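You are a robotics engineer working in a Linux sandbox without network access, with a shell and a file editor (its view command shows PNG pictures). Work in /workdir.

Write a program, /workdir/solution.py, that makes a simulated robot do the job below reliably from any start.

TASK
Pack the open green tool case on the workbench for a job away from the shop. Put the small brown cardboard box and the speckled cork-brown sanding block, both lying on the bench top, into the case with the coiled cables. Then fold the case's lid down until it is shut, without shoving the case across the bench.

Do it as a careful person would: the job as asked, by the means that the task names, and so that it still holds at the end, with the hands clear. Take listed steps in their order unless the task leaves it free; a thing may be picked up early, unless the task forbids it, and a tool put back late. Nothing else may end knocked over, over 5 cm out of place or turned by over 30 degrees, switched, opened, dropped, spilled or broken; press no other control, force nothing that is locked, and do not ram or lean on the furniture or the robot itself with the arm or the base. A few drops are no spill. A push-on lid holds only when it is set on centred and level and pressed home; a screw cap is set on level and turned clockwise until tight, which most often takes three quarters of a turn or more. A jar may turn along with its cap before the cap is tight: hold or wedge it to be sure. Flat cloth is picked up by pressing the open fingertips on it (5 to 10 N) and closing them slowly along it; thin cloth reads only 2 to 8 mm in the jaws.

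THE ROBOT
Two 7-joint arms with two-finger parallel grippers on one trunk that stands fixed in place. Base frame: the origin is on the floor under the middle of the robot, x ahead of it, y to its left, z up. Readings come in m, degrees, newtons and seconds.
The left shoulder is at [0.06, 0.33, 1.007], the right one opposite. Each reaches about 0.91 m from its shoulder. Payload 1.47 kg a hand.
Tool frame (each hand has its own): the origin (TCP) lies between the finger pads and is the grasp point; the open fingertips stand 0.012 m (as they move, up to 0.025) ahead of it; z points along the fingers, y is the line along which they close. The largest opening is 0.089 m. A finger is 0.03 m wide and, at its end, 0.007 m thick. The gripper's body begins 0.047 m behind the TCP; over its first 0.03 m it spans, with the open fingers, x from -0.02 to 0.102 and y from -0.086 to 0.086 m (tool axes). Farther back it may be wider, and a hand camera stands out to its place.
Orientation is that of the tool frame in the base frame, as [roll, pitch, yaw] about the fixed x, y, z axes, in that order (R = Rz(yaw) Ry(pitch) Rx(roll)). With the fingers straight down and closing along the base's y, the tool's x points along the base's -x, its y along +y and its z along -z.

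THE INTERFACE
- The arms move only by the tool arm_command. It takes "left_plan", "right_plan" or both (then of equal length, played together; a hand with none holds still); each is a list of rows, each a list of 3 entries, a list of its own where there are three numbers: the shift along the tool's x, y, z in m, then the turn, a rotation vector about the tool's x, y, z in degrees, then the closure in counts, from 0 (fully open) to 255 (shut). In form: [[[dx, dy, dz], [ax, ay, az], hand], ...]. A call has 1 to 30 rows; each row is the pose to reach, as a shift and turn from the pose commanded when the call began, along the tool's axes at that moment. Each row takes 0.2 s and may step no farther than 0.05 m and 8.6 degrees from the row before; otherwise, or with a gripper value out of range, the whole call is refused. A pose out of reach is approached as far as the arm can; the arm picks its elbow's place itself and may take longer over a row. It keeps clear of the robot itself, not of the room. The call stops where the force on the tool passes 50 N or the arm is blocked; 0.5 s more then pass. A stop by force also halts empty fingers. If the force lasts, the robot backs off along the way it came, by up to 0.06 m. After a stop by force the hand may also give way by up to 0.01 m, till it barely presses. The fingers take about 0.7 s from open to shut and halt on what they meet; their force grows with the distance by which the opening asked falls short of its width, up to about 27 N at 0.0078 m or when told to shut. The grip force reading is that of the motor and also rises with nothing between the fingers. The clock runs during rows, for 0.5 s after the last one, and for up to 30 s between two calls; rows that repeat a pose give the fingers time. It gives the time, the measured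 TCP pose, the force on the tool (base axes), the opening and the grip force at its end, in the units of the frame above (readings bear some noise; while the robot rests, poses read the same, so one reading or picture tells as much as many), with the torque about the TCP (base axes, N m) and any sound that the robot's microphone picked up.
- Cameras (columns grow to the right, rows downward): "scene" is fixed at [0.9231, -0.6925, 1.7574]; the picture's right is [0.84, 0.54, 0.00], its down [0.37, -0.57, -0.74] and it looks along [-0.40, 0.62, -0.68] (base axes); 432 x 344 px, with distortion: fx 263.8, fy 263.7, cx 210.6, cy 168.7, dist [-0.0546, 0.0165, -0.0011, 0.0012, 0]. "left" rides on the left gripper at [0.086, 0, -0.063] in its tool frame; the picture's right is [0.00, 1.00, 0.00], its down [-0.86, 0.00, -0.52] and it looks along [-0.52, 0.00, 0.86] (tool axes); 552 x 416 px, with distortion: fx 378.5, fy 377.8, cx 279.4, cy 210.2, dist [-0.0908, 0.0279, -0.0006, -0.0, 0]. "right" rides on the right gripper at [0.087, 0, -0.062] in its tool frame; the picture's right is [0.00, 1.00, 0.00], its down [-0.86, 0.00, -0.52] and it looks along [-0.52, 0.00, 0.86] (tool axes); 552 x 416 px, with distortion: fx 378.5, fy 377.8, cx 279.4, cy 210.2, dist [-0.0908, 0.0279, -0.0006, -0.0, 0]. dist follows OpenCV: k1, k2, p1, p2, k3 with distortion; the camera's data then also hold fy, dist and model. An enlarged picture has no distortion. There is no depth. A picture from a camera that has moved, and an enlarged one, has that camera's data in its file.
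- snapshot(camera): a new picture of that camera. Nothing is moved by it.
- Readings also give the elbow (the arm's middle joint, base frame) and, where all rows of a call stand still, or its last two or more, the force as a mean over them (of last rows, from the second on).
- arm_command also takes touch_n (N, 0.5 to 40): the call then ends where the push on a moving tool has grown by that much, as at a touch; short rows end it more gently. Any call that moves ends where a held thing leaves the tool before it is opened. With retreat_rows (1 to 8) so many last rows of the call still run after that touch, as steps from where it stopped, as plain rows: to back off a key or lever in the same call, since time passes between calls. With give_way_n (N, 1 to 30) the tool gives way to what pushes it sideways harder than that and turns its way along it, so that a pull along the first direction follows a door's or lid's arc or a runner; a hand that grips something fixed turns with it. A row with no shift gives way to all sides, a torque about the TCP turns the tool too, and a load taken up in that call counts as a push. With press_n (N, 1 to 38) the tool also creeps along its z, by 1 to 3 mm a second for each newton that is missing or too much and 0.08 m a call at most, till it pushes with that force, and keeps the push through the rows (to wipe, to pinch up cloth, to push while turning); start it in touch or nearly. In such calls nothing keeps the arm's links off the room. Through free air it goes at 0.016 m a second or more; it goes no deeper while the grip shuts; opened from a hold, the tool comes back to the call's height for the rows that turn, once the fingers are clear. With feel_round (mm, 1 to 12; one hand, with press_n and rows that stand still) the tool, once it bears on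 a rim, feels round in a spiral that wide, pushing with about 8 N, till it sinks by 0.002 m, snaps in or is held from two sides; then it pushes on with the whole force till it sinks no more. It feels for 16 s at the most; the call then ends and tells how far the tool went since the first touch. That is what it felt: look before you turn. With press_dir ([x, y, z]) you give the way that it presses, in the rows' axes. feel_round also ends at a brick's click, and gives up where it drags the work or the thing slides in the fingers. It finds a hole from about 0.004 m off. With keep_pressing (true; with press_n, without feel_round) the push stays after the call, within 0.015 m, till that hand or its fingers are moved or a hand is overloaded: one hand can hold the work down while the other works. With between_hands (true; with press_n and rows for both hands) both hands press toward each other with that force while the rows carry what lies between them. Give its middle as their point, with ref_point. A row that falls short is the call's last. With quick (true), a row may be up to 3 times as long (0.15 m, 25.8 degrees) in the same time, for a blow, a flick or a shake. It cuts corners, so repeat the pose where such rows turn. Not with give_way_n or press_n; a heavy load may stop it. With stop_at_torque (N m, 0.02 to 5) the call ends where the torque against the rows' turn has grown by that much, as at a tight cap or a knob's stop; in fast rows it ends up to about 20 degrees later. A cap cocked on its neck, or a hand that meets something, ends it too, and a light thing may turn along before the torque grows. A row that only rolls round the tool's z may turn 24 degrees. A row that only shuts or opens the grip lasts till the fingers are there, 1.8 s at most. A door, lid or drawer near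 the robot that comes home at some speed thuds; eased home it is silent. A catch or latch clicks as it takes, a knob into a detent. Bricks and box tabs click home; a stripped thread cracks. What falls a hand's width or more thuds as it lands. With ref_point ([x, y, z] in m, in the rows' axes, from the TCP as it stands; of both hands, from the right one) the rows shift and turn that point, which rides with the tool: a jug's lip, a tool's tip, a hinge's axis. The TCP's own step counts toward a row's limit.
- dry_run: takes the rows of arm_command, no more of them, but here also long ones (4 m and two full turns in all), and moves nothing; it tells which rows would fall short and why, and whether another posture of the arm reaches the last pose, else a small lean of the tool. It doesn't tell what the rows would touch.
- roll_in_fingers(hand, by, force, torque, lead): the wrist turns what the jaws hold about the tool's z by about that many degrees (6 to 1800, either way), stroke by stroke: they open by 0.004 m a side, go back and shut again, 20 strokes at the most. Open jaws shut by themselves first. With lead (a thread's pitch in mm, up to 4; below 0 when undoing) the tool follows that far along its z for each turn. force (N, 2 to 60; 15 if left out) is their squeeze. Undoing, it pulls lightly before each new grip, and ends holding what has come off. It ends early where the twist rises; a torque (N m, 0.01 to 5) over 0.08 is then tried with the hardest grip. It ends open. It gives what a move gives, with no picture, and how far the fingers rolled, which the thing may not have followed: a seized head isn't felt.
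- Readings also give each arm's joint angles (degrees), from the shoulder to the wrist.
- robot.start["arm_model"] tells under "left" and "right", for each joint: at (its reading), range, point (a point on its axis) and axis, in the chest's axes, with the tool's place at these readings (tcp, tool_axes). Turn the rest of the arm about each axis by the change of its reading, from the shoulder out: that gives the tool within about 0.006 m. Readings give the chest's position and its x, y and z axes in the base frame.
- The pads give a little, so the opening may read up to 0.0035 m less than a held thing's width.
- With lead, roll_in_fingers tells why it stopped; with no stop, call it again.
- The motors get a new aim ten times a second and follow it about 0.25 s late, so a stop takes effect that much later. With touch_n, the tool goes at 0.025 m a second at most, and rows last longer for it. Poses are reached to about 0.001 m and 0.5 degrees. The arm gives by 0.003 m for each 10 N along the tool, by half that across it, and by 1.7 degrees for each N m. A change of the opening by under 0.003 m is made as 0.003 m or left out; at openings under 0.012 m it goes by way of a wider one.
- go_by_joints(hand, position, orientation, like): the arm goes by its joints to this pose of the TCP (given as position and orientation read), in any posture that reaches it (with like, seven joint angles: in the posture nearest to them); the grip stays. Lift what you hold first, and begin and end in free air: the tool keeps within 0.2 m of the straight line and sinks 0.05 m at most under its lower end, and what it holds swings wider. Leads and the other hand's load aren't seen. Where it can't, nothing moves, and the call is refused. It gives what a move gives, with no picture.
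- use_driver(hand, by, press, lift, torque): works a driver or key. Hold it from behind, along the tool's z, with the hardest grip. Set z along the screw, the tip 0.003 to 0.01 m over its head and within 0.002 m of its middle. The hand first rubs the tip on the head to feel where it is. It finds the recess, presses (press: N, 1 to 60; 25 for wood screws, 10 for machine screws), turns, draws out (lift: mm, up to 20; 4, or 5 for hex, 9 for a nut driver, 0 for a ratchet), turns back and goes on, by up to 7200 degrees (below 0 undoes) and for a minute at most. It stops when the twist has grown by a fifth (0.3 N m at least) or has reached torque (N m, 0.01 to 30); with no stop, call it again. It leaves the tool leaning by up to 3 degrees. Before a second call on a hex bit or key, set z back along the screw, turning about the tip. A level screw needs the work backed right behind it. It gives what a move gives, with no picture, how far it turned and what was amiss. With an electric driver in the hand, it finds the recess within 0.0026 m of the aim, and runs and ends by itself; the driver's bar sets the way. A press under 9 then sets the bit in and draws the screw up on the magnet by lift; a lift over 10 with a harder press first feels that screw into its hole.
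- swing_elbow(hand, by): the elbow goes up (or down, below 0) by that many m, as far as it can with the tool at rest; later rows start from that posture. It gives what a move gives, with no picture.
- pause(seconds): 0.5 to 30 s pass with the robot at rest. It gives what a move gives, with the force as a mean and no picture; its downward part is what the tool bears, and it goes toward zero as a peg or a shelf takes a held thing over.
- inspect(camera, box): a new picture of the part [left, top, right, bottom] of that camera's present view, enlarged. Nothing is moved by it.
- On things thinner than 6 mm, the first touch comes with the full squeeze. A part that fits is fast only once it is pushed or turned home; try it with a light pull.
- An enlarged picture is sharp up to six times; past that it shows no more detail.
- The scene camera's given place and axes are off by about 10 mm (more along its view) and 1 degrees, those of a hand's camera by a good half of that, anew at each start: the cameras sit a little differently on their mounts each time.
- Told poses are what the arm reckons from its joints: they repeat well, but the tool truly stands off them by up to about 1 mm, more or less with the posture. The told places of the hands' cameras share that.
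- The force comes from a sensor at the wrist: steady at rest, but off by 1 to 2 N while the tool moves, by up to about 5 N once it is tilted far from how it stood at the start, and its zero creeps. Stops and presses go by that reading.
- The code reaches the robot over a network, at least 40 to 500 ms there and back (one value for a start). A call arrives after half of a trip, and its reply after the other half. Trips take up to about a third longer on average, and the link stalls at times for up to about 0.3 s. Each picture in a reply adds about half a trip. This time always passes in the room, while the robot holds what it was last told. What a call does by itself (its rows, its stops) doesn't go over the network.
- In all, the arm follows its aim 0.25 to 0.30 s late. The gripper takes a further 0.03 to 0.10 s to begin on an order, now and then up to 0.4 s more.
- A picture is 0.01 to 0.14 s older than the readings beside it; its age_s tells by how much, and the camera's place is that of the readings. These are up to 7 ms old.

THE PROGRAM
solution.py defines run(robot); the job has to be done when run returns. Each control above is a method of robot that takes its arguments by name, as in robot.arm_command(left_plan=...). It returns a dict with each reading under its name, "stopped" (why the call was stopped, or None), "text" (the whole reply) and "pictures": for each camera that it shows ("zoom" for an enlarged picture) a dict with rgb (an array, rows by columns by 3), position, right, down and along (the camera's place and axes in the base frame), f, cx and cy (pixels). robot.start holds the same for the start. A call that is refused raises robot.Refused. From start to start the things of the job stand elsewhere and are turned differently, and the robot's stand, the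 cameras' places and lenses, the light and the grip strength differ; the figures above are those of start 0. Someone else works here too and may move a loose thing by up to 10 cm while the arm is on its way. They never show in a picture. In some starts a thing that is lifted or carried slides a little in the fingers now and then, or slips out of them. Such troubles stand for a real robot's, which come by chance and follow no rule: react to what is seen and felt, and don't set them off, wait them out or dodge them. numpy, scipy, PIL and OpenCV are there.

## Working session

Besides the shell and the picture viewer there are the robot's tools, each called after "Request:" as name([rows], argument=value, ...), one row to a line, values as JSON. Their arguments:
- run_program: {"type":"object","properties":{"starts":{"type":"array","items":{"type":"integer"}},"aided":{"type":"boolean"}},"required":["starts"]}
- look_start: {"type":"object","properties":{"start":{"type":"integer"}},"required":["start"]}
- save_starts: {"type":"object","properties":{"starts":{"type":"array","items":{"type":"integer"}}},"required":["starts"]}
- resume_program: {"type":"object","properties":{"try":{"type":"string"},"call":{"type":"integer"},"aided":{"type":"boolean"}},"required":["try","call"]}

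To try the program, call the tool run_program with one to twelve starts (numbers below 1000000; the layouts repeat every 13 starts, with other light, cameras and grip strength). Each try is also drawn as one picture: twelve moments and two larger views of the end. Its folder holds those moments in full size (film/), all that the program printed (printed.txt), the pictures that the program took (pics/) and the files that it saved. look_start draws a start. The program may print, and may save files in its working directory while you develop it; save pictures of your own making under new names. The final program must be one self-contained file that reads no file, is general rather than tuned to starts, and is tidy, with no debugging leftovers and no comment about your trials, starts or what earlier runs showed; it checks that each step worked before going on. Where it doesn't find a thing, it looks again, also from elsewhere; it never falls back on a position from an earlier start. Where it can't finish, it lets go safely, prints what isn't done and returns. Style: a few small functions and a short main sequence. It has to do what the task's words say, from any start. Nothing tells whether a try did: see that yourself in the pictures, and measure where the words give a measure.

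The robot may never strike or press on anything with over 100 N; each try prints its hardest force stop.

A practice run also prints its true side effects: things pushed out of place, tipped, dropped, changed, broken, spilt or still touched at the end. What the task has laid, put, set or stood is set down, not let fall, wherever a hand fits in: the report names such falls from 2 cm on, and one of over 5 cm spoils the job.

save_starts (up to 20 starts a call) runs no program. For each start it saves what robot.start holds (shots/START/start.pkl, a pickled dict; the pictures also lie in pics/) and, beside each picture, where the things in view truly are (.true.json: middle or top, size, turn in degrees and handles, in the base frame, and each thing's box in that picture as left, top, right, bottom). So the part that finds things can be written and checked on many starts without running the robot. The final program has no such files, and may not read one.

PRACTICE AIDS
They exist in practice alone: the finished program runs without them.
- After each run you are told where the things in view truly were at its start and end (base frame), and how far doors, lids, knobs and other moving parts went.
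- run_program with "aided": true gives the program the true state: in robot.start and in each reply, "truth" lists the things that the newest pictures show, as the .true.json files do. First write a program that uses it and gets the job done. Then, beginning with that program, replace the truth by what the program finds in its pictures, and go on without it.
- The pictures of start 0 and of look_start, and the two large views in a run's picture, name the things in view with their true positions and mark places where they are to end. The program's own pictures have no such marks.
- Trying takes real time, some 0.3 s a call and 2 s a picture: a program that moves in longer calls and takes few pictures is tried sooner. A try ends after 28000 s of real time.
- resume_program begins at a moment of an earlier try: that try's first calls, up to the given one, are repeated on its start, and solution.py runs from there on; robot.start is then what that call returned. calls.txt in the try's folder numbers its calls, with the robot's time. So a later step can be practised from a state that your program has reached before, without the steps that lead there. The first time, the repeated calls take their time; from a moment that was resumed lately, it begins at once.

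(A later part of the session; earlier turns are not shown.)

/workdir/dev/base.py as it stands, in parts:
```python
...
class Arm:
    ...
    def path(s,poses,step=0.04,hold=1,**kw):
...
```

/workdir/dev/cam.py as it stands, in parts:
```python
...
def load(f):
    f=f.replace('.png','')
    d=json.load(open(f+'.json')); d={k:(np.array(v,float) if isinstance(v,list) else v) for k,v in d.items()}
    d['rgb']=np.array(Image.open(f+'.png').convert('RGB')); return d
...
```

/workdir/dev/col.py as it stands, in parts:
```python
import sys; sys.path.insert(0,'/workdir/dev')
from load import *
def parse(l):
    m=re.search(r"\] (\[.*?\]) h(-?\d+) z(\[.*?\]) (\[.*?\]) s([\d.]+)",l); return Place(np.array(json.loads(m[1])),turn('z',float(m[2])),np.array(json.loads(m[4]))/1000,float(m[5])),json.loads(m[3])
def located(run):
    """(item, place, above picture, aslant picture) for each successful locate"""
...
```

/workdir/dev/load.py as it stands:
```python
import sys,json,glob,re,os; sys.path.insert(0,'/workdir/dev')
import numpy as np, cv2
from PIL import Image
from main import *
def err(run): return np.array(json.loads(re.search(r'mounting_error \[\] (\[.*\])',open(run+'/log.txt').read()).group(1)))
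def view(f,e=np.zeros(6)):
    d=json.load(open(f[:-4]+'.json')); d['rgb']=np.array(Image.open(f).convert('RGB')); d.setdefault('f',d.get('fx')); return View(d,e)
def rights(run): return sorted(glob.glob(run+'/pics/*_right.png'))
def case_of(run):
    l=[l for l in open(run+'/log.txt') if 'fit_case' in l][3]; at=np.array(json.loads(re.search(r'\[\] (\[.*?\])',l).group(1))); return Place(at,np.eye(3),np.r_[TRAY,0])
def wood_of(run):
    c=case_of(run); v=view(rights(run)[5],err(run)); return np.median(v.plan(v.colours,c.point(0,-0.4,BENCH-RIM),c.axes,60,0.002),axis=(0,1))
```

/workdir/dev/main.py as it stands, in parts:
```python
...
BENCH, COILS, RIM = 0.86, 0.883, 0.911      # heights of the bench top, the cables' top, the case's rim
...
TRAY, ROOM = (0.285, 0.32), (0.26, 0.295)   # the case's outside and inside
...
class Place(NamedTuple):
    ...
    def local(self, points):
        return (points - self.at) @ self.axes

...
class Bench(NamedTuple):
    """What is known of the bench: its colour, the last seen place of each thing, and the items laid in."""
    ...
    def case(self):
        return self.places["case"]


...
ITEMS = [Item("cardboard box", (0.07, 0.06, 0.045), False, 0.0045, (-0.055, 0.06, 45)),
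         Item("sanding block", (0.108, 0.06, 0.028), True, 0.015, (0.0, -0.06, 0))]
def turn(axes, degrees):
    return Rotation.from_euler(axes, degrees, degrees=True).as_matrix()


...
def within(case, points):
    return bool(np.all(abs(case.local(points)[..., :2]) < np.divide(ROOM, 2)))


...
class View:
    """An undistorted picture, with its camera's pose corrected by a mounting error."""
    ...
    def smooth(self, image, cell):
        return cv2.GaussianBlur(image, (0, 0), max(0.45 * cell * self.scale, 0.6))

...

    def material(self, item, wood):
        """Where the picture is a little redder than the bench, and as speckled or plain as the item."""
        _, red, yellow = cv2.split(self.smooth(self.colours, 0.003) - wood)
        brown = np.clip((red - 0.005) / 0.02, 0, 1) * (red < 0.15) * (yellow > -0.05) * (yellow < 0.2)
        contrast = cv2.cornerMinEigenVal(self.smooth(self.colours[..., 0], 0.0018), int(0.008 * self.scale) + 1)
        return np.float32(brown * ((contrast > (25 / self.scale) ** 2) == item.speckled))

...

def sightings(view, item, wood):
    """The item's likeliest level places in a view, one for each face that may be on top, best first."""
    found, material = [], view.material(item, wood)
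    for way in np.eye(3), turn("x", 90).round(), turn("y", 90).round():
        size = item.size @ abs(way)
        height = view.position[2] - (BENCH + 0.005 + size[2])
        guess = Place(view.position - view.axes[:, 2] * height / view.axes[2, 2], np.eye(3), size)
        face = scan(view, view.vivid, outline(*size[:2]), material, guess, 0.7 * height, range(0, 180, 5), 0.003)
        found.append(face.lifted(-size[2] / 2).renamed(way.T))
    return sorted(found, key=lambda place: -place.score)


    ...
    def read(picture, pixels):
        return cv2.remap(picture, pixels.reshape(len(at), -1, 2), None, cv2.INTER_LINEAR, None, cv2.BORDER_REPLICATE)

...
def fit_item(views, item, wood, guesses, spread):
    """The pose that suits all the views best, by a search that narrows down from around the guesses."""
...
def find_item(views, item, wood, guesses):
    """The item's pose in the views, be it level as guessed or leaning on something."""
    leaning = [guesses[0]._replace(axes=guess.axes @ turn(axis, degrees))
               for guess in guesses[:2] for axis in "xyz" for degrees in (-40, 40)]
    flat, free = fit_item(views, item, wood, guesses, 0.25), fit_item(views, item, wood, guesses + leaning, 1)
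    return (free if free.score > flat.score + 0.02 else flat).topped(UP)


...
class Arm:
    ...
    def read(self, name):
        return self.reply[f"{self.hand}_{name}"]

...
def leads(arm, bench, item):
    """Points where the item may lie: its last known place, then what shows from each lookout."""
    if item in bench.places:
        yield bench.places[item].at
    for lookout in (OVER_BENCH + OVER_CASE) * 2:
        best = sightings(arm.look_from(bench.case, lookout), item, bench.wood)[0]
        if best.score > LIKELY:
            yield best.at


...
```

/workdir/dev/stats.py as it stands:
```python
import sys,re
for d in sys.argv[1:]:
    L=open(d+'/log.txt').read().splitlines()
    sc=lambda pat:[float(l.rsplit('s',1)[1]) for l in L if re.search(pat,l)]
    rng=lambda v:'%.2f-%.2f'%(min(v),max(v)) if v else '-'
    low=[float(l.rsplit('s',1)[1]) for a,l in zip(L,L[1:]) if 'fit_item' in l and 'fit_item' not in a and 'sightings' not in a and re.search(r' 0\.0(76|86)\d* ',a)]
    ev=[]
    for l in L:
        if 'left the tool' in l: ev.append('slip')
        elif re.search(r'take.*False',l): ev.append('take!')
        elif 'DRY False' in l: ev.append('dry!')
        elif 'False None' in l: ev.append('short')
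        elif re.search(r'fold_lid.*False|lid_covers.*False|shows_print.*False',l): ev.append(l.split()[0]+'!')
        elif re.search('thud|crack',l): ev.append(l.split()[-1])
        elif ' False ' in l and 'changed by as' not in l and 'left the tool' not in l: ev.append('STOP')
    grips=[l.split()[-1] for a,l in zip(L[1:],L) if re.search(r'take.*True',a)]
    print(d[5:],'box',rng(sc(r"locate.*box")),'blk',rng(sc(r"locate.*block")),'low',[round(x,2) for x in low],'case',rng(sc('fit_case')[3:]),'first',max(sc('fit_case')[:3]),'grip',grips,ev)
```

```bash
cd /workdir && sed -n 296,345p dev/main.py; cat runs/020_start27/printed.txt; grep -n -E "sightings|fit_item|locate|fit_case" runs/020_start27/log.txt | tail -40; python dev/col.py
```

```text
def fit_item(views, item, wood, guesses, spread):
    """The pose that suits all the views best, by a search that narrows down from around the guesses."""
    random, size = np.random.default_rng(0), guesses[0].size
    maps = [(view, view.smooth(view.vivid, 0.002), view.material(item, wood)) for view in views]
    at, axes = (np.repeat([guess[k] for guess in guesses], 8, axis=0) for k in (0, 1))
    for spread in np.geomspace(spread, 0.03, 22):
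        steps = random.normal(0, spread, (len(at), 24, 6)) * (random.random((len(at), 24, 6)) < 0.6)
        steps[:, 0] = 0
        at = (at[:, None] + 0.015 * steps[..., :3]).reshape(-1, 3)
        axes = np.repeat(axes, 24, axis=0) @ Rotation.from_rotvec(0.4 * steps[..., 3:].reshape(-1, 3)).as_matrix()
        scores = np.prod([likeness(*seen, size, at, axes, 0.001 + 0.004 * spread) for seen in maps], axis=0)
        winners = scores.reshape(-1, 24).argmax(1) + np.arange(0, len(scores), 24)
        winners = winners[np.argsort(-scores[winners])][:max(8, int(0.85 * len(winners)))]
        at, axes, scores = at[winners], axes[winners], scores[winners]
    return settled(Place(at[0], axes[0], size, scores[0] ** (1 / len(views))))


def find_item(views, item, wood, guesses):
    """The item's pose in the views, be it level as guessed or leaning on something."""
    leaning = [guesses[0]._replace(axes=guess.axes @ turn(axis, degrees))
               for guess in guesses[:2] for axis in "xyz" for degrees in (-40, 40)]
    flat, free = fit_item(views, item, wood, guesses, 0.25), fit_item(views, item, wood, guesses + leaning, 1)
    return (free if free.score > flat.score + 0.02 else flat).topped(UP)


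def shows_print(view, place):
    """Whether a dark line of print runs along the middle of the place's top face."""
    rows = view.plan(view.colours[..., 0], place.point(0, 0, place.size[2] / 2), place.axes, 18, 0.001).mean(1)
    bands = np.convolve(rows, np.ones(7) / 7, "valid")
    return np.max(np.minimum(bands[:-18], bands[18:]) - bands[9:-9]) > 0.05


# ---------------------------------------------------------------- moving

class Arm:
    """One hand, with its latest readings and picture."""

    def __init__(self, robot, hand):
        self.robot, self.hand, self.reply = robot, hand, robot.start
        self.opening, self.gripped = MAX_OPENING, 0.0
        self.camera_error, self.view = np.zeros(6), None

    def read(self, name):
        return self.reply[f"{self.hand}_{name}"]

    @property
    def pose(self):
        return np.array(self.read("position")), turn("xyz", self.read("orientation"))

I can't find the cardboard box. Not done: pack the sanding block, shut the lid.
95:    sightings ['cardboard box'] [0.676, -0.745, 0.888] h100 z[0.0, 0.0, 1.0] [70, 60, 45] s0.52
97:    sightings ['cardboard box'] [0.687, -0.746, 0.895] h-0 z[-0.97, -0.26, 0.0] [70, 60, 45] s0.56
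99:    fit_item ['cardboard box'] [0.798, -0.708, 0.885] h95 z[-0.0, 0.0, 1.0] [70, 60, 45] s0.40
100:    fit_item ['cardboard box'] [0.798, -0.715, 0.883] h92 z[0.0, 0.0, 1.0] [70, 60, 45] s0.41
102:    sightings ['cardboard box'] [0.533, 0.096, 0.888] h45 z[0.0, 0.0, 1.0] [70, 60, 45] s0.80
104:    sightings ['cardboard box'] [0.536, 0.091, 0.888] h45 z[0.0, 0.0, 1.0] [70, 60, 45] s0.41
106:    fit_item ['cardboard box'] [0.533, 0.094, 0.903] h46 z[0.0, -0.0, 1.0] [70, 60, 45] s0.48
107:    fit_item ['cardboard box'] [0.534, 0.094, 0.904] h46 z[0.0, -0.0, 1.0] [70, 60, 45] s0.49
109:    sightings ['cardboard box'] [0.533, 0.097, 0.888] h45 z[0.0, 0.0, 1.0] [70, 60, 45] s0.81
111:    sightings ['cardboard box'] [0.535, 0.092, 0.888] h45 z[0.0, 0.0, 1.0] [70, 60, 45] s0.45
113:    fit_item ['cardboard box'] [0.534, 0.093, 0.904] h47 z[0.0, -0.0, 1.0] [70, 60, 45] s0.48
114:    fit_item ['cardboard box'] [0.535, 0.094, 0.904] h47 z[0.0, -0.0, 1.0] [70, 60, 45] s0.48
116:    sightings ['cardboard box'] [0.538, 0.088, 0.895] h-0 z[-0.82, 0.57, 0.0] [70, 60, 45] s0.68
118:    sightings ['cardboard box'] [0.536, 0.091, 0.888] h45 z[0.0, 0.0, 1.0] [70, 60, 45] s0.39
120:    fit_item ['cardboard box'] [0.534, 0.094, 0.905] h46 z[0.0, -0.0, 1.0] [70, 60, 45] s0.48
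121:    fit_item ['cardboard box'] [0.534, 0.094, 0.905] h46 z[0.0, -0.0, 1.0] [70, 60, 45] s0.48
123:    sightings ['cardboard box'] [0.693, -0.198, 0.9] h105 z[0.26, -0.97, 0.0] [70, 60, 45] s0.57
125:    sightings ['cardboard box'] [0.768, -0.314, 0.888] h125 z[0.0, 0.0, 1.0] [70, 60, 45] s0.52
127:    fit_item ['cardboard box'] [0.773, -0.315, 0.892] h122 z[-0.24, -0.05, 0.97] [70, 60, 45] s0.22
128:    fit_item ['cardboard box'] [0.768, -0.298, 0.897] h-1 z[-0.33, -0.12, 0.93] [70, 60, 45] s0.25
130:    sightings ['cardboard box'] [0.691, -0.175, 0.9] h105 z[0.26, -0.97, 0.0] [70, 60, 45] s0.47
132:    sightings ['cardboard box'] [0.76, -0.269, 0.9] h170 z[0.98, -0.17, 0.0] [70, 60, 45] s0.50
134:    fit_item ['cardboard box'] [0.765, -0.284, 0.891] h88 z[-0.0, -0.0, 1.0] [70, 60, 45] s0.28
135:    fit_item ['cardboard box'] [0.762, -0.295, 0.883] h-2 z[-0.0, -0.0, 1.0] [70, 60, 45] s0.28
137:    sightings ['cardboard box'] [0.668, -0.74, 0.9] h90 z[-0.0, -1.0, 0.0] [70, 60, 45] s0.50
139:    sightings ['cardboard box'] [0.684, -0.749, 0.9] h15 z[-0.97, -0.26, 0.0] [70, 60, 45] s0.56
141:    fit_item ['cardboard box'] [0.686, -0.751, 0.903] h-0 z[-1.0, 0.01, 0.01] [70, 60, 45] s0.32
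142:    fit_item ['cardboard box'] [0.694, -0.784, 0.895] h103 z[-0.19, 0.25, 0.95] [70, 60, 45] s0.35
144:    sightings ['cardboard box'] [0.533, 0.099, 0.888] h45 z[0.0, 0.0, 1.0] [70, 60, 45] s0.80
146:    sightings ['cardboard box'] [0.536, 0.093, 0.888] h45 z[0.0, 0.0, 1.0] [70, 60, 45] s0.42
148:    fit_item ['cardboard box'] [0.534, 0.095, 0.904] h46 z[0.0, -0.0, 1.0] [70, 60, 45] s0.47
149:    fit_item ['cardboard box'] [0.534, 0.095, 0.904] h47 z[0.0, -0.0, 1.0] [70, 60, 45] s0.47
151:    sightings ['cardboard box'] [0.535, 0.097, 0.888] h45 z[0.0, 0.0, 1.0] [70, 60, 45] s0.81
153:    sightings ['cardboard box'] [0.535, 0.092, 0.888] h45 z[0.0, 0.0, 1.0] [70, 60, 45] s0.42
155:    fit_item ['cardboard box'] [0.534, 0.093, 0.905] h45 z[0.0, -0.0, 1.0] [70, 60, 45] s0.48
156:    fit_item ['cardboard box'] [0.534, 0.093, 0.905] h45 z[0.0, -0.0, 1.0] [70, 60, 45] s0.48
158:    sightings ['cardboard box'] [0.539, 0.087, 0.895] h-0 z[-0.82, 0.57, 0.0] [70, 60, 45] s0.70
160:    sightings ['cardboard box'] [0.536, 0.093, 0.888] h45 z[0.0, 0.0, 1.0] [70, 60, 45] s0.35
162:    fit_item ['cardboard box'] [0.534, 0.095, 0.902] h45 z[0.0, -0.0, 1.0] [70, 60, 45] s0.49
163:    fit_item ['cardboard box'] [0.533, 0.095, 0.902] h46 z[0.0, -0.0, 1.0] [70, 60, 45] s0.49
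020_start26  [5.06 0.25 0.36] | n4 b -0.24..-0.16 r  0.046..0.048 y  0.022..0.025 | n4 b -0.10.. 0.11 r  0.024..0.026 y  0.017..0.028
020_start27  [4.9  0.21 0.36] | n6 b -0.18..-0.13 r  0.038..0.041 y  0.013..0.017 | 
020_start28  [5.11 0.17 0.3 ] | n4 b -0.09..-0.07 r  0.034..0.035 y  0.020..0.021 | n4 b  0.04.. 0.13 r  0.018..0.020 y -0.003..0.009
020_start29  [5.03 0.18 0.3 ] | n6 b -0.23..-0.11 r  0.037..0.041 y  0.021..0.023 | n4 b -0.03.. 0.06 r  0.019..0.021 y  0.007..0.011
020_start30  [4.9  0.23 0.35] | n4 b -0.13..-0.09 r  0.041..0.042 y  0.020..0.022 | n4 b -0.08.. 0.07 r  0.023..0.026 y  0.015..0.023
020_start31  [4.91 0.15 0.3 ] | n4 b -0.19..-0.06 r  0.048..0.050 y  0.016..0.018 | n4 b  0.04.. 0.15 r  0.019..0.029 y  0.012..0.014
020_start32  [4.7  0.2  0.34] | n4 b -0.25..-0.16 r  0.044..0.045 y  0.021..0.024 | n4 b -0.02.. 0.10 r  0.017..0.017 y  0.006..0.010
020_start33  [5.08 0.2  0.35] | n6 b -0.27..-0.22 r  0.049..0.050 y  0.020..0.021 | n2 b -0.09.. 0.03 r  0.024..0.030 y  0.013..0.016
020_start34  [4.95 0.17 0.32] | n4 b -0.24..-0.20 r  0.044..0.045 y  0.019..0.021 | n4 b -0.01.. 0.16 r  0.018..0.021 y  0.012..0.020
020_start35  [5.13 0.23 0.35] | n6 b -0.42..-0.29 r  0.051..0.054 y  0.019..0.022 | n4 b -0.26..-0.01 r  0.024..0.031 y  0.016..0.023
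020_start36  [4.96 0.22 0.34] | n4 b -0.18..-0.13 r  0.041..0.042 y  0.027..0.030 | n4 b  0.04.. 0.14 r  0.027..0.028 y  0.016..0.026
020_start37  [4.95 0.24 0.35] | n6 b -0.22..-0.15 r  0.045..0.047 y  0.017..0.020 | n4 b -0.09.. 0.06 r  0.023..0.035 y  0.022..0.027
015_start0   [5.16 0.21 0.37] | n24 b -0.57..-0.17 r  0.038..0.071 y  0.025..0.045 | 
015_start2   [5.1  0.23 0.39] | n4 b -0.19..-0.15 r  0.034..0.034 y  0.027..0.029 | n4 b -0.08.. 0.03 r  0.022..0.025 y  0.004..0.017
015_start4   [5.06 0.21 0.38] | n4 b -0.23..-0.12 r  0.046..0.047 y  0.016..0.019 | n6 b -0.16.. 0.13 r  0.022..0.045 y  0.013..0.018
019_start0   [5.2  0.21 0.37] | n6 b -0.35..-0.24 r  0.045..0.049 y  0.025..0.027 | n4 b -0.13.. 0.05 r  0.022..0.025 y  0.006..0.021
019_start11  [4.95 0.24 0.42] | n6 b -0.25..-0.15 r  0.046..0.050 y  0.016..0.019 | n4 b -0.11..-0.01 r  0.026..0.038 y  0.018..0.024
019_start2   [5.02 0.24 0.39] | n4 b -0.15..-0.07 r  0.034..0.035 y  0.026..0.028 | n4 b -0.02.. 0.14 r  0.023..0.026 y  0.005..0.020
019_start5   [5.05 0.2  0.35] | n6 b -0.37..-0.30 r  0.052..0.057 y  0.020..0.023 | n6 b -0.41..-0.04 r  0.019..0.055 y  0.017..0.023
019_start8   [5.17 0.21 0.3 ] | n4 b -0.36..-0.23 r  0.036..0.037 y  0.030..0.032 | n4 b -0.15..-0.02 r  0.019..0.021 y  0.004..0.015
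019_start9   [5.05 0.23 0.33] | n6 b -0.32..-0.20 r  0.049..0.055 y  0.015..0.019 | n4 b -0.19.. 0.04 r  0.022..0.038 y  0.010..0.014
```

View /workdir/runs/020_start27/pics/082_right.png

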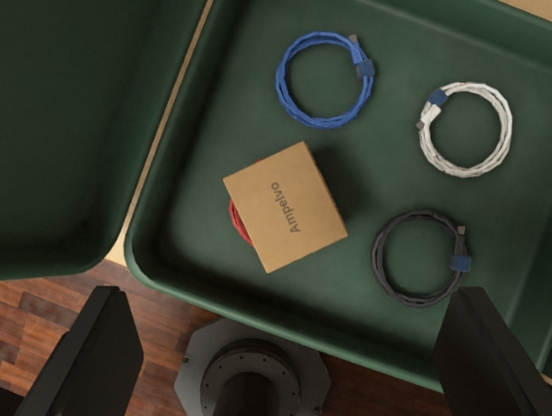

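```bash
cd /workdir && cp dev/main.py dev/main_v3.py && python - <<'EOF'
import re
s=open('dev/main.py').read()
old=s[s.index('    def material(self, item, wood):'):s.index('        brown = np.clip')]
new='''    def inside(self, case):
        """Where the picture looks into the case."""
        rows, columns = self.rgb.shape[:2]
        rays = self.rays(np.indices((columns, rows)).T.reshape(-1, 2))
        hits = self.position + rays * (RIM - self.position[2]) / np.minimum(rays[:, 2:], -0.01)
        return np.all(abs(case.local(hits)[:, :2]) < np.divide(TRAY, 2), axis=1).reshape(rows, columns)

    def material(self, item, bench):
        """Where the picture is a little redder than the bench, and as speckled or plain as the item."""
        _, red, yellow = cv2.split(self.smooth(self.colours, 0.003) - bench.wood)
        red += 0.04 * self.inside(bench.case)    # the case casts its green on what lies in it
'''
s=s.replace(old,new)
s=s.replace('def sightings(view, item, wood):','def sightings(view, item, bench):')
s=s.replace('view.material(item, wood)','view.material(item, bench)')
s=s.replace('def fit_item(views, item, wood,','def fit_item(views, item, bench,')
s=s.replace('def find_item(views, item, wood,','def find_item(views, item, bench,')
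s=s.replace('fit_item(views, item, wood,','fit_item(views, item, bench,')
s=s.replace('item, bench.wood','item, bench')
open('dev/main.py','w').write(s)
EOF
grep -n "wood" dev/main.py
cat > dev/cmp_mat.py <<'EOF'
import sys; sys.path.insert(0,'/workdir/dev')
from col import *
import main_v3 as old
def oview(f,e):
    d=json.load(open(f[:-4]+'.json')); d['rgb']=np.array(Image.open(f).convert('RGB')); d.setdefault('f',d.get('fx')); return old.View(d,e)
for run in sys.argv[1:]:
    e=err(run); w=wood_of(run); c=case_of(run)
    l=[l for l in open(run+'/log.txt') if 'fit_case' in l][3]; c=c._replace(axes=turn('z',float(re.search(r' h(-?\d+)',l)[1])))
    b=Bench(w,{'case':c},set())
    todo=[x for x in located(run) if x[1].at[2]>0.89 and within(c,x[1].at)]
    if run.endswith('start27'): todo=[(ITEMS[0],None,None,rights(run)[0].replace('000','082'),rights(run)[0].replace('000','084'))]
    seen=set(); out=[]
    for item,p,z,a,bb in todo:
        if item in seen: continue
        seen.add(item)
        V=[view(a,e),view(bb,e)]; O=[oview(a,e),oview(bb,e)]
        n=find_item(V,item,b,sightings(V[0],item,b)); o=old.find_item(O,item,w,old.sightings(O[0],item,w))
        out.append('%s old %.2f new %.2f d %.4f up %.3f'%(item.name[:4],o.score,n.score,np.linalg.norm(n.at-o.at),n.axes[2,2]))
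    print(run,out,flush=True)
EOF
ls runs/020_start27/pics | sed -n 1,12p; time python dev/cmp_mat.py runs/020_start*
```

```text
89:    wood: np.ndarray
178:        _, red, yellow = cv2.split(self.smooth(self.colours, 0.003) - bench.wood)
508:    wood = np.median(view.plan(view.colours, case.point(0, -0.4, BENCH - RIM), case.axes, 60, 0.002), axis=(0, 1))
509:    bench = Bench(wood, {"case": case}, laid)
000_left.json
000_left.png
000_right.json
000_right.png
000_scene.json
000_scene.png
004_right.json
004_right.png
007_right.json
007_right.png
009_right.json
009_right.png
runs/020_start26 ['card old 0.77 new 0.81 d 0.0013 up 1.000', 'sand old 0.98 new 0.98 d 0.0004 up 1.000']
runs/020_start27 ['card old 0.43 new 0.80 d 0.0035 up 1.000']
runs/020_start28 ['card old 0.64 new 0.79 d 0.0036 up 1.000', 'sand old 0.95 new 0.95 d 0.0003 up 1.000']
runs/020_start29 ['card old 0.68 new 0.82 d 0.0008 up 1.000', 'sand old 0.93 new 0.93 d 0.0004 up 1.000']
runs/020_start30 ['card old 0.75 new 0.79 d 0.0008 up 1.000', 'sand old 0.95 new 0.94 d 0.0021 up 1.000']
runs/020_start31 ['card old 0.70 new 0.85 d 0.0015 up 1.000', 'sand old 0.94 new 0.94 d 0.0014 up 1.000']
runs/020_start32 ['card old 0.63 new 0.82 d 0.0015 up 1.000', 'sand old 0.97 new 0.97 d 0.0005 up 1.000']
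runs/020_start33 ['card old 0.74 new 0.79 d 0.0004 up 1.000', 'sand old 0.94 new 0.94 d 0.0004 up 1.000']
runs/020_start34 ['card old 0.60 new 0.79 d 0.0034 up 1.000', 'sand old 0.96 new 0.95 d 0.0010 up 1.000']
runs/020_start35 ['card old 0.79 new 0.83 d 0.0023 up 1.000', 'sand old 0.95 new 0.95 d 0.0005 up 1.000']
runs/020_start36 ['card old 0.81 new 0.83 d 0.0008 up 1.000', 'sand old 0.97 new 0.97 d 0.0011 up 1.000']
runs/020_start37 ['card old 0.75 new 0.79 d 0.0017 up 1.000', 'sand old 0.94 new 0.93 d 0.0005 up 1.000']
real	1m11.825s
user	1m19.616s
sys	0m2.665s
```

```bash
cd /workdir && cat dev/main.py dev/debug_tail.py > solution.py && python -c "import solution" && cat dev/drop_tail.py
```

```text
# ---- test harness: the first carry of each item opens the fingers in motion at a random point
_carry = carry
_dropped = set()
_RANGE = (-0.25, -0.08)
class _Proxy:
    def __init__(self, arm, case, y): self.arm, self.robot, self.case, self.y, self.done = arm, arm.robot, case, y, False
    def __getattr__(self, name): return getattr(self.robot, name)
    def arm_command(self, right_plan, **o):
        p, R = self.arm.pose
        ks = [k for k, row in enumerate(right_plan) if self.case.local(p + R @ row[0])[1] >= self.y]
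        if self.done or not ks or o: return self.robot.arm_command(right_plan=right_plan, **o)
        self.done, k = True, ks[0]
        wide = round(255 * (1 - (self.arm.gripped + 0.006) / MAX_OPENING))
        rows = right_plan[:k] + [[r[0], r[1], wide] for r in right_plan[k:k + 3]]
        _log('DROP at', self.case.local(p + R @ right_plan[k][0]).round(3))
        return dict(self.robot.arm_command(right_plan=rows), stopped='test drop', right_grip_force=0)
def carry(arm, case, held, lean, target):
    key = max(held.size) > 0.1
    if key not in _dropped:
        _dropped.add(key)
        arm.robot = _Proxy(arm, case, np.random.default_rng(int(abs(arm.camera_error[0]) * 1e9) + key + _SEED).uniform(*_RANGE))
    try: return _carry(arm, case, held, lean, target)
    finally:
        if isinstance(arm.robot, _Proxy): arm.robot = arm.robot.robot
_SEED = 0
```

Request:
run_program(starts=[27,34], aided=true)

```text
start 27: the program ran to its end; ended at 208 s after 108 calls; force stops 0; side effects: none; picture: runs/021_start27/film.png
truly, at the start (base frame, m): cardboard box middle [0.509, -0.327, 0.882], turned 97.0 degrees; small tool case top [0.59, 0.035, 0.868], turned 0.0 degrees; sanding block middle [0.622, -0.442, 0.875], turned -121.0 degrees; small tool case lid middle [0.59, 0.266, 1.071], turned to 105.0 degrees (shut 0.0, open 105.0)
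truly, at the end (base frame, m): cardboard box middle [0.532, 0.091, 0.905], turned 45.0 degrees; small tool case top [0.588, 0.032, 0.868], turned 0.0 degrees; sanding block middle [0.586, -0.03, 0.898], turned 180.0 degrees; small tool case lid middle [0.588, 0.022, 0.942], turned to -0.0 degrees (shut 0.0, open 105.0); small tool case left latch middle [0.497, -0.148, 0.905], slid to 0.023 (shut 0.0, open 0.023); rechargeable battery middle [0.739, -0.313, 0.884], turned -90.0 degrees; rechargeable battery middle [0.738, -0.283, 0.884], turned -90.0 degrees
truly, parts that move: small tool case lid turns from 0 (shut) to 105 (open) degrees: 105 at the start, 0 to 105 on the way, -0 at the end; small tool case left latch slides from 0 (shut) to 23 (open) mm: 23 at the start, 23 to 23 on the way, 23 at the end; small tool case right latch slides from 0 (shut) to 23 (open) mm: 23 at the start, 23 to 23 on the way, 23 at the end; battery tester test key slides from 0 (shut) to 3 (open) mm: -0 at the start, -0 to -0 on the way, -0 at the end; battery charger drain key slides from 0 (shut) to 3 (open) mm: -0 at the start, -0 to -0 on the way, -0 at the end; cordless driver trigger slides from 0 (shut) to 8 (open) mm: -0 at the start, -0 to -0 on the way, -0 at the end; bench drawer marked drivers slides from 0 (shut) to 464 (open) mm: 0 at the start, 0 to 0 on the way, 0 at the end; hot air gun trigger slides from 0 (shut) to 9 (open) mm: -0 at the start, -0 to -0 on the way, -0 at the end
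Both things are in the case and its lid is shut.

start 34: the program ran to its end; ended at 264 s after 141 calls; force stops 0; side effects: none; picture: runs/021_start34/film.png
truly, at the start (base frame, m): cardboard box middle [0.683, -0.293, 0.882], turned 90.0 degrees; small tool case top [0.64, 0.035, 0.868], turned 0.0 degrees; sanding block middle [0.747, -0.433, 0.875], turned -149.0 degrees; small tool case lid middle [0.64, 0.266, 1.071], turned to 105.0 degrees (shut 0.0, open 105.0)
truly, at the end (base frame, m): cardboard box middle [0.584, 0.093, 0.905], turned 45.0 degrees; small tool case top [0.641, 0.034, 0.868], turned 0.0 degrees; sanding block middle [0.64, -0.026, 0.898], turned -180.0 degrees; small tool case lid middle [0.641, 0.024, 0.942], turned to -0.0 degrees (shut 0.0, open 105.0); small tool case left latch middle [0.549, -0.146, 0.905], slid to 0.023 (shut 0.0, open 0.023)
truly, parts that move: small tool case lid turns from 0 (shut) to 105 (open) degrees: 105 at the start, -0 to 105 on the way, -0 at the end; small tool case left latch slides from 0 (shut) to 23 (open) mm: 23 at the start, 23 to 23 on the way, 23 at the end; small tool case right latch slides from 0 (shut) to 23 (open) mm: 23 at the start, 23 to 23 on the way, 23 at the end; battery tester test key slides from 0 (shut) to 3 (open) mm: -0 at the start, -0 to -0 on the way, -0 at the end; battery charger drain key slides from 0 (shut) to 3 (open) mm: -0 at the start, -0 to -0 on the way, -0 at the end; bench drawer marked drivers slides from 0 (shut) to 464 (open) mm: 0 at the start, 0 to 0 on the way, 0 at the end; hot air gun trigger slides from 0 (shut) to 9 (open) mm: -0 at the start, -0 to -0 on the way, -0 at the end
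Both things are in the case and its lid is shut.
```

```bash
cd /workdir && python dev/stats.py runs/021_start* && python -m pyflakes dev/main.py 2>&1 | head; awk 'length>120' dev/main.py; wc -l dev/main.py
```

```text
021_start27 box 0.69-0.80 blk 0.82-0.96 low [0.23, 0.67] case 0.56-0.69 first 0.37 grip ['10.2', '28.0'] ['take!']
021_start34 box 0.66-0.79 blk 0.75-0.96 low [0.2, 0.7, 0.67, 0.78, 0.78] case 0.61-0.76 first 0.38 grip ['8.5', '8.3', '23.0', '23.1'] ['take!', 'slip', 'slip']
python3.13: No module named pyflakes
673 dev/main.py
```

View /workdir/runs/021_start27/film.png

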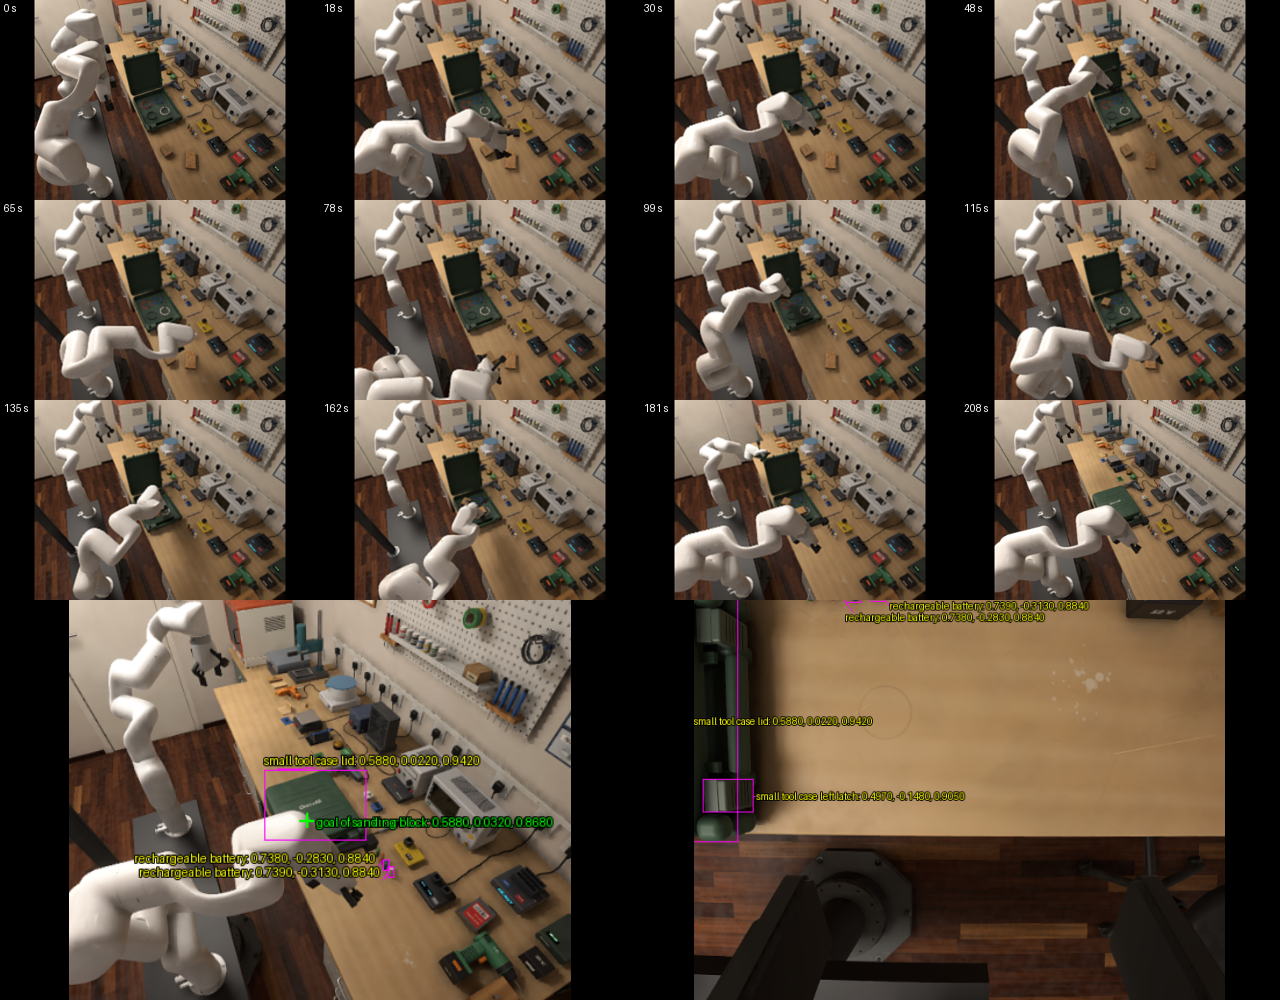

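```bash
cd /workdir && python - <<'EOF'
import ast,re
s=open('dev/main.py').read(); t=ast.parse(s)
names=[]
for n in ast.walk(t):
    if isinstance(n,(ast.FunctionDef,ast.ClassDef)): names.append(n.name)
for n in t.body:
    if isinstance(n,ast.Assign):
        names+= [x.id for tg in n.targets for x in ast.walk(tg) if isinstance(x,ast.Name)]
    if isinstance(n,(ast.Import,ast.ImportFrom)): names+=[(a.asname or a.name) for a in n.names]
print('used once only:',[n for n in names if len(re.findall(r'\b'+n+r'\b',s))<2])
print('file/truth/trial words:',re.findall(r'open\(|truth|pickle|json|trial|debug|start \d+',s))
EOF
cp dev/main.py solution.py && python -c "import solution" && md5sum solution.py
```

```text
used once only: ['run']
file/truth/trial words: []
de64744834df4836e8c5f1aec314e8b5  solution.py
```

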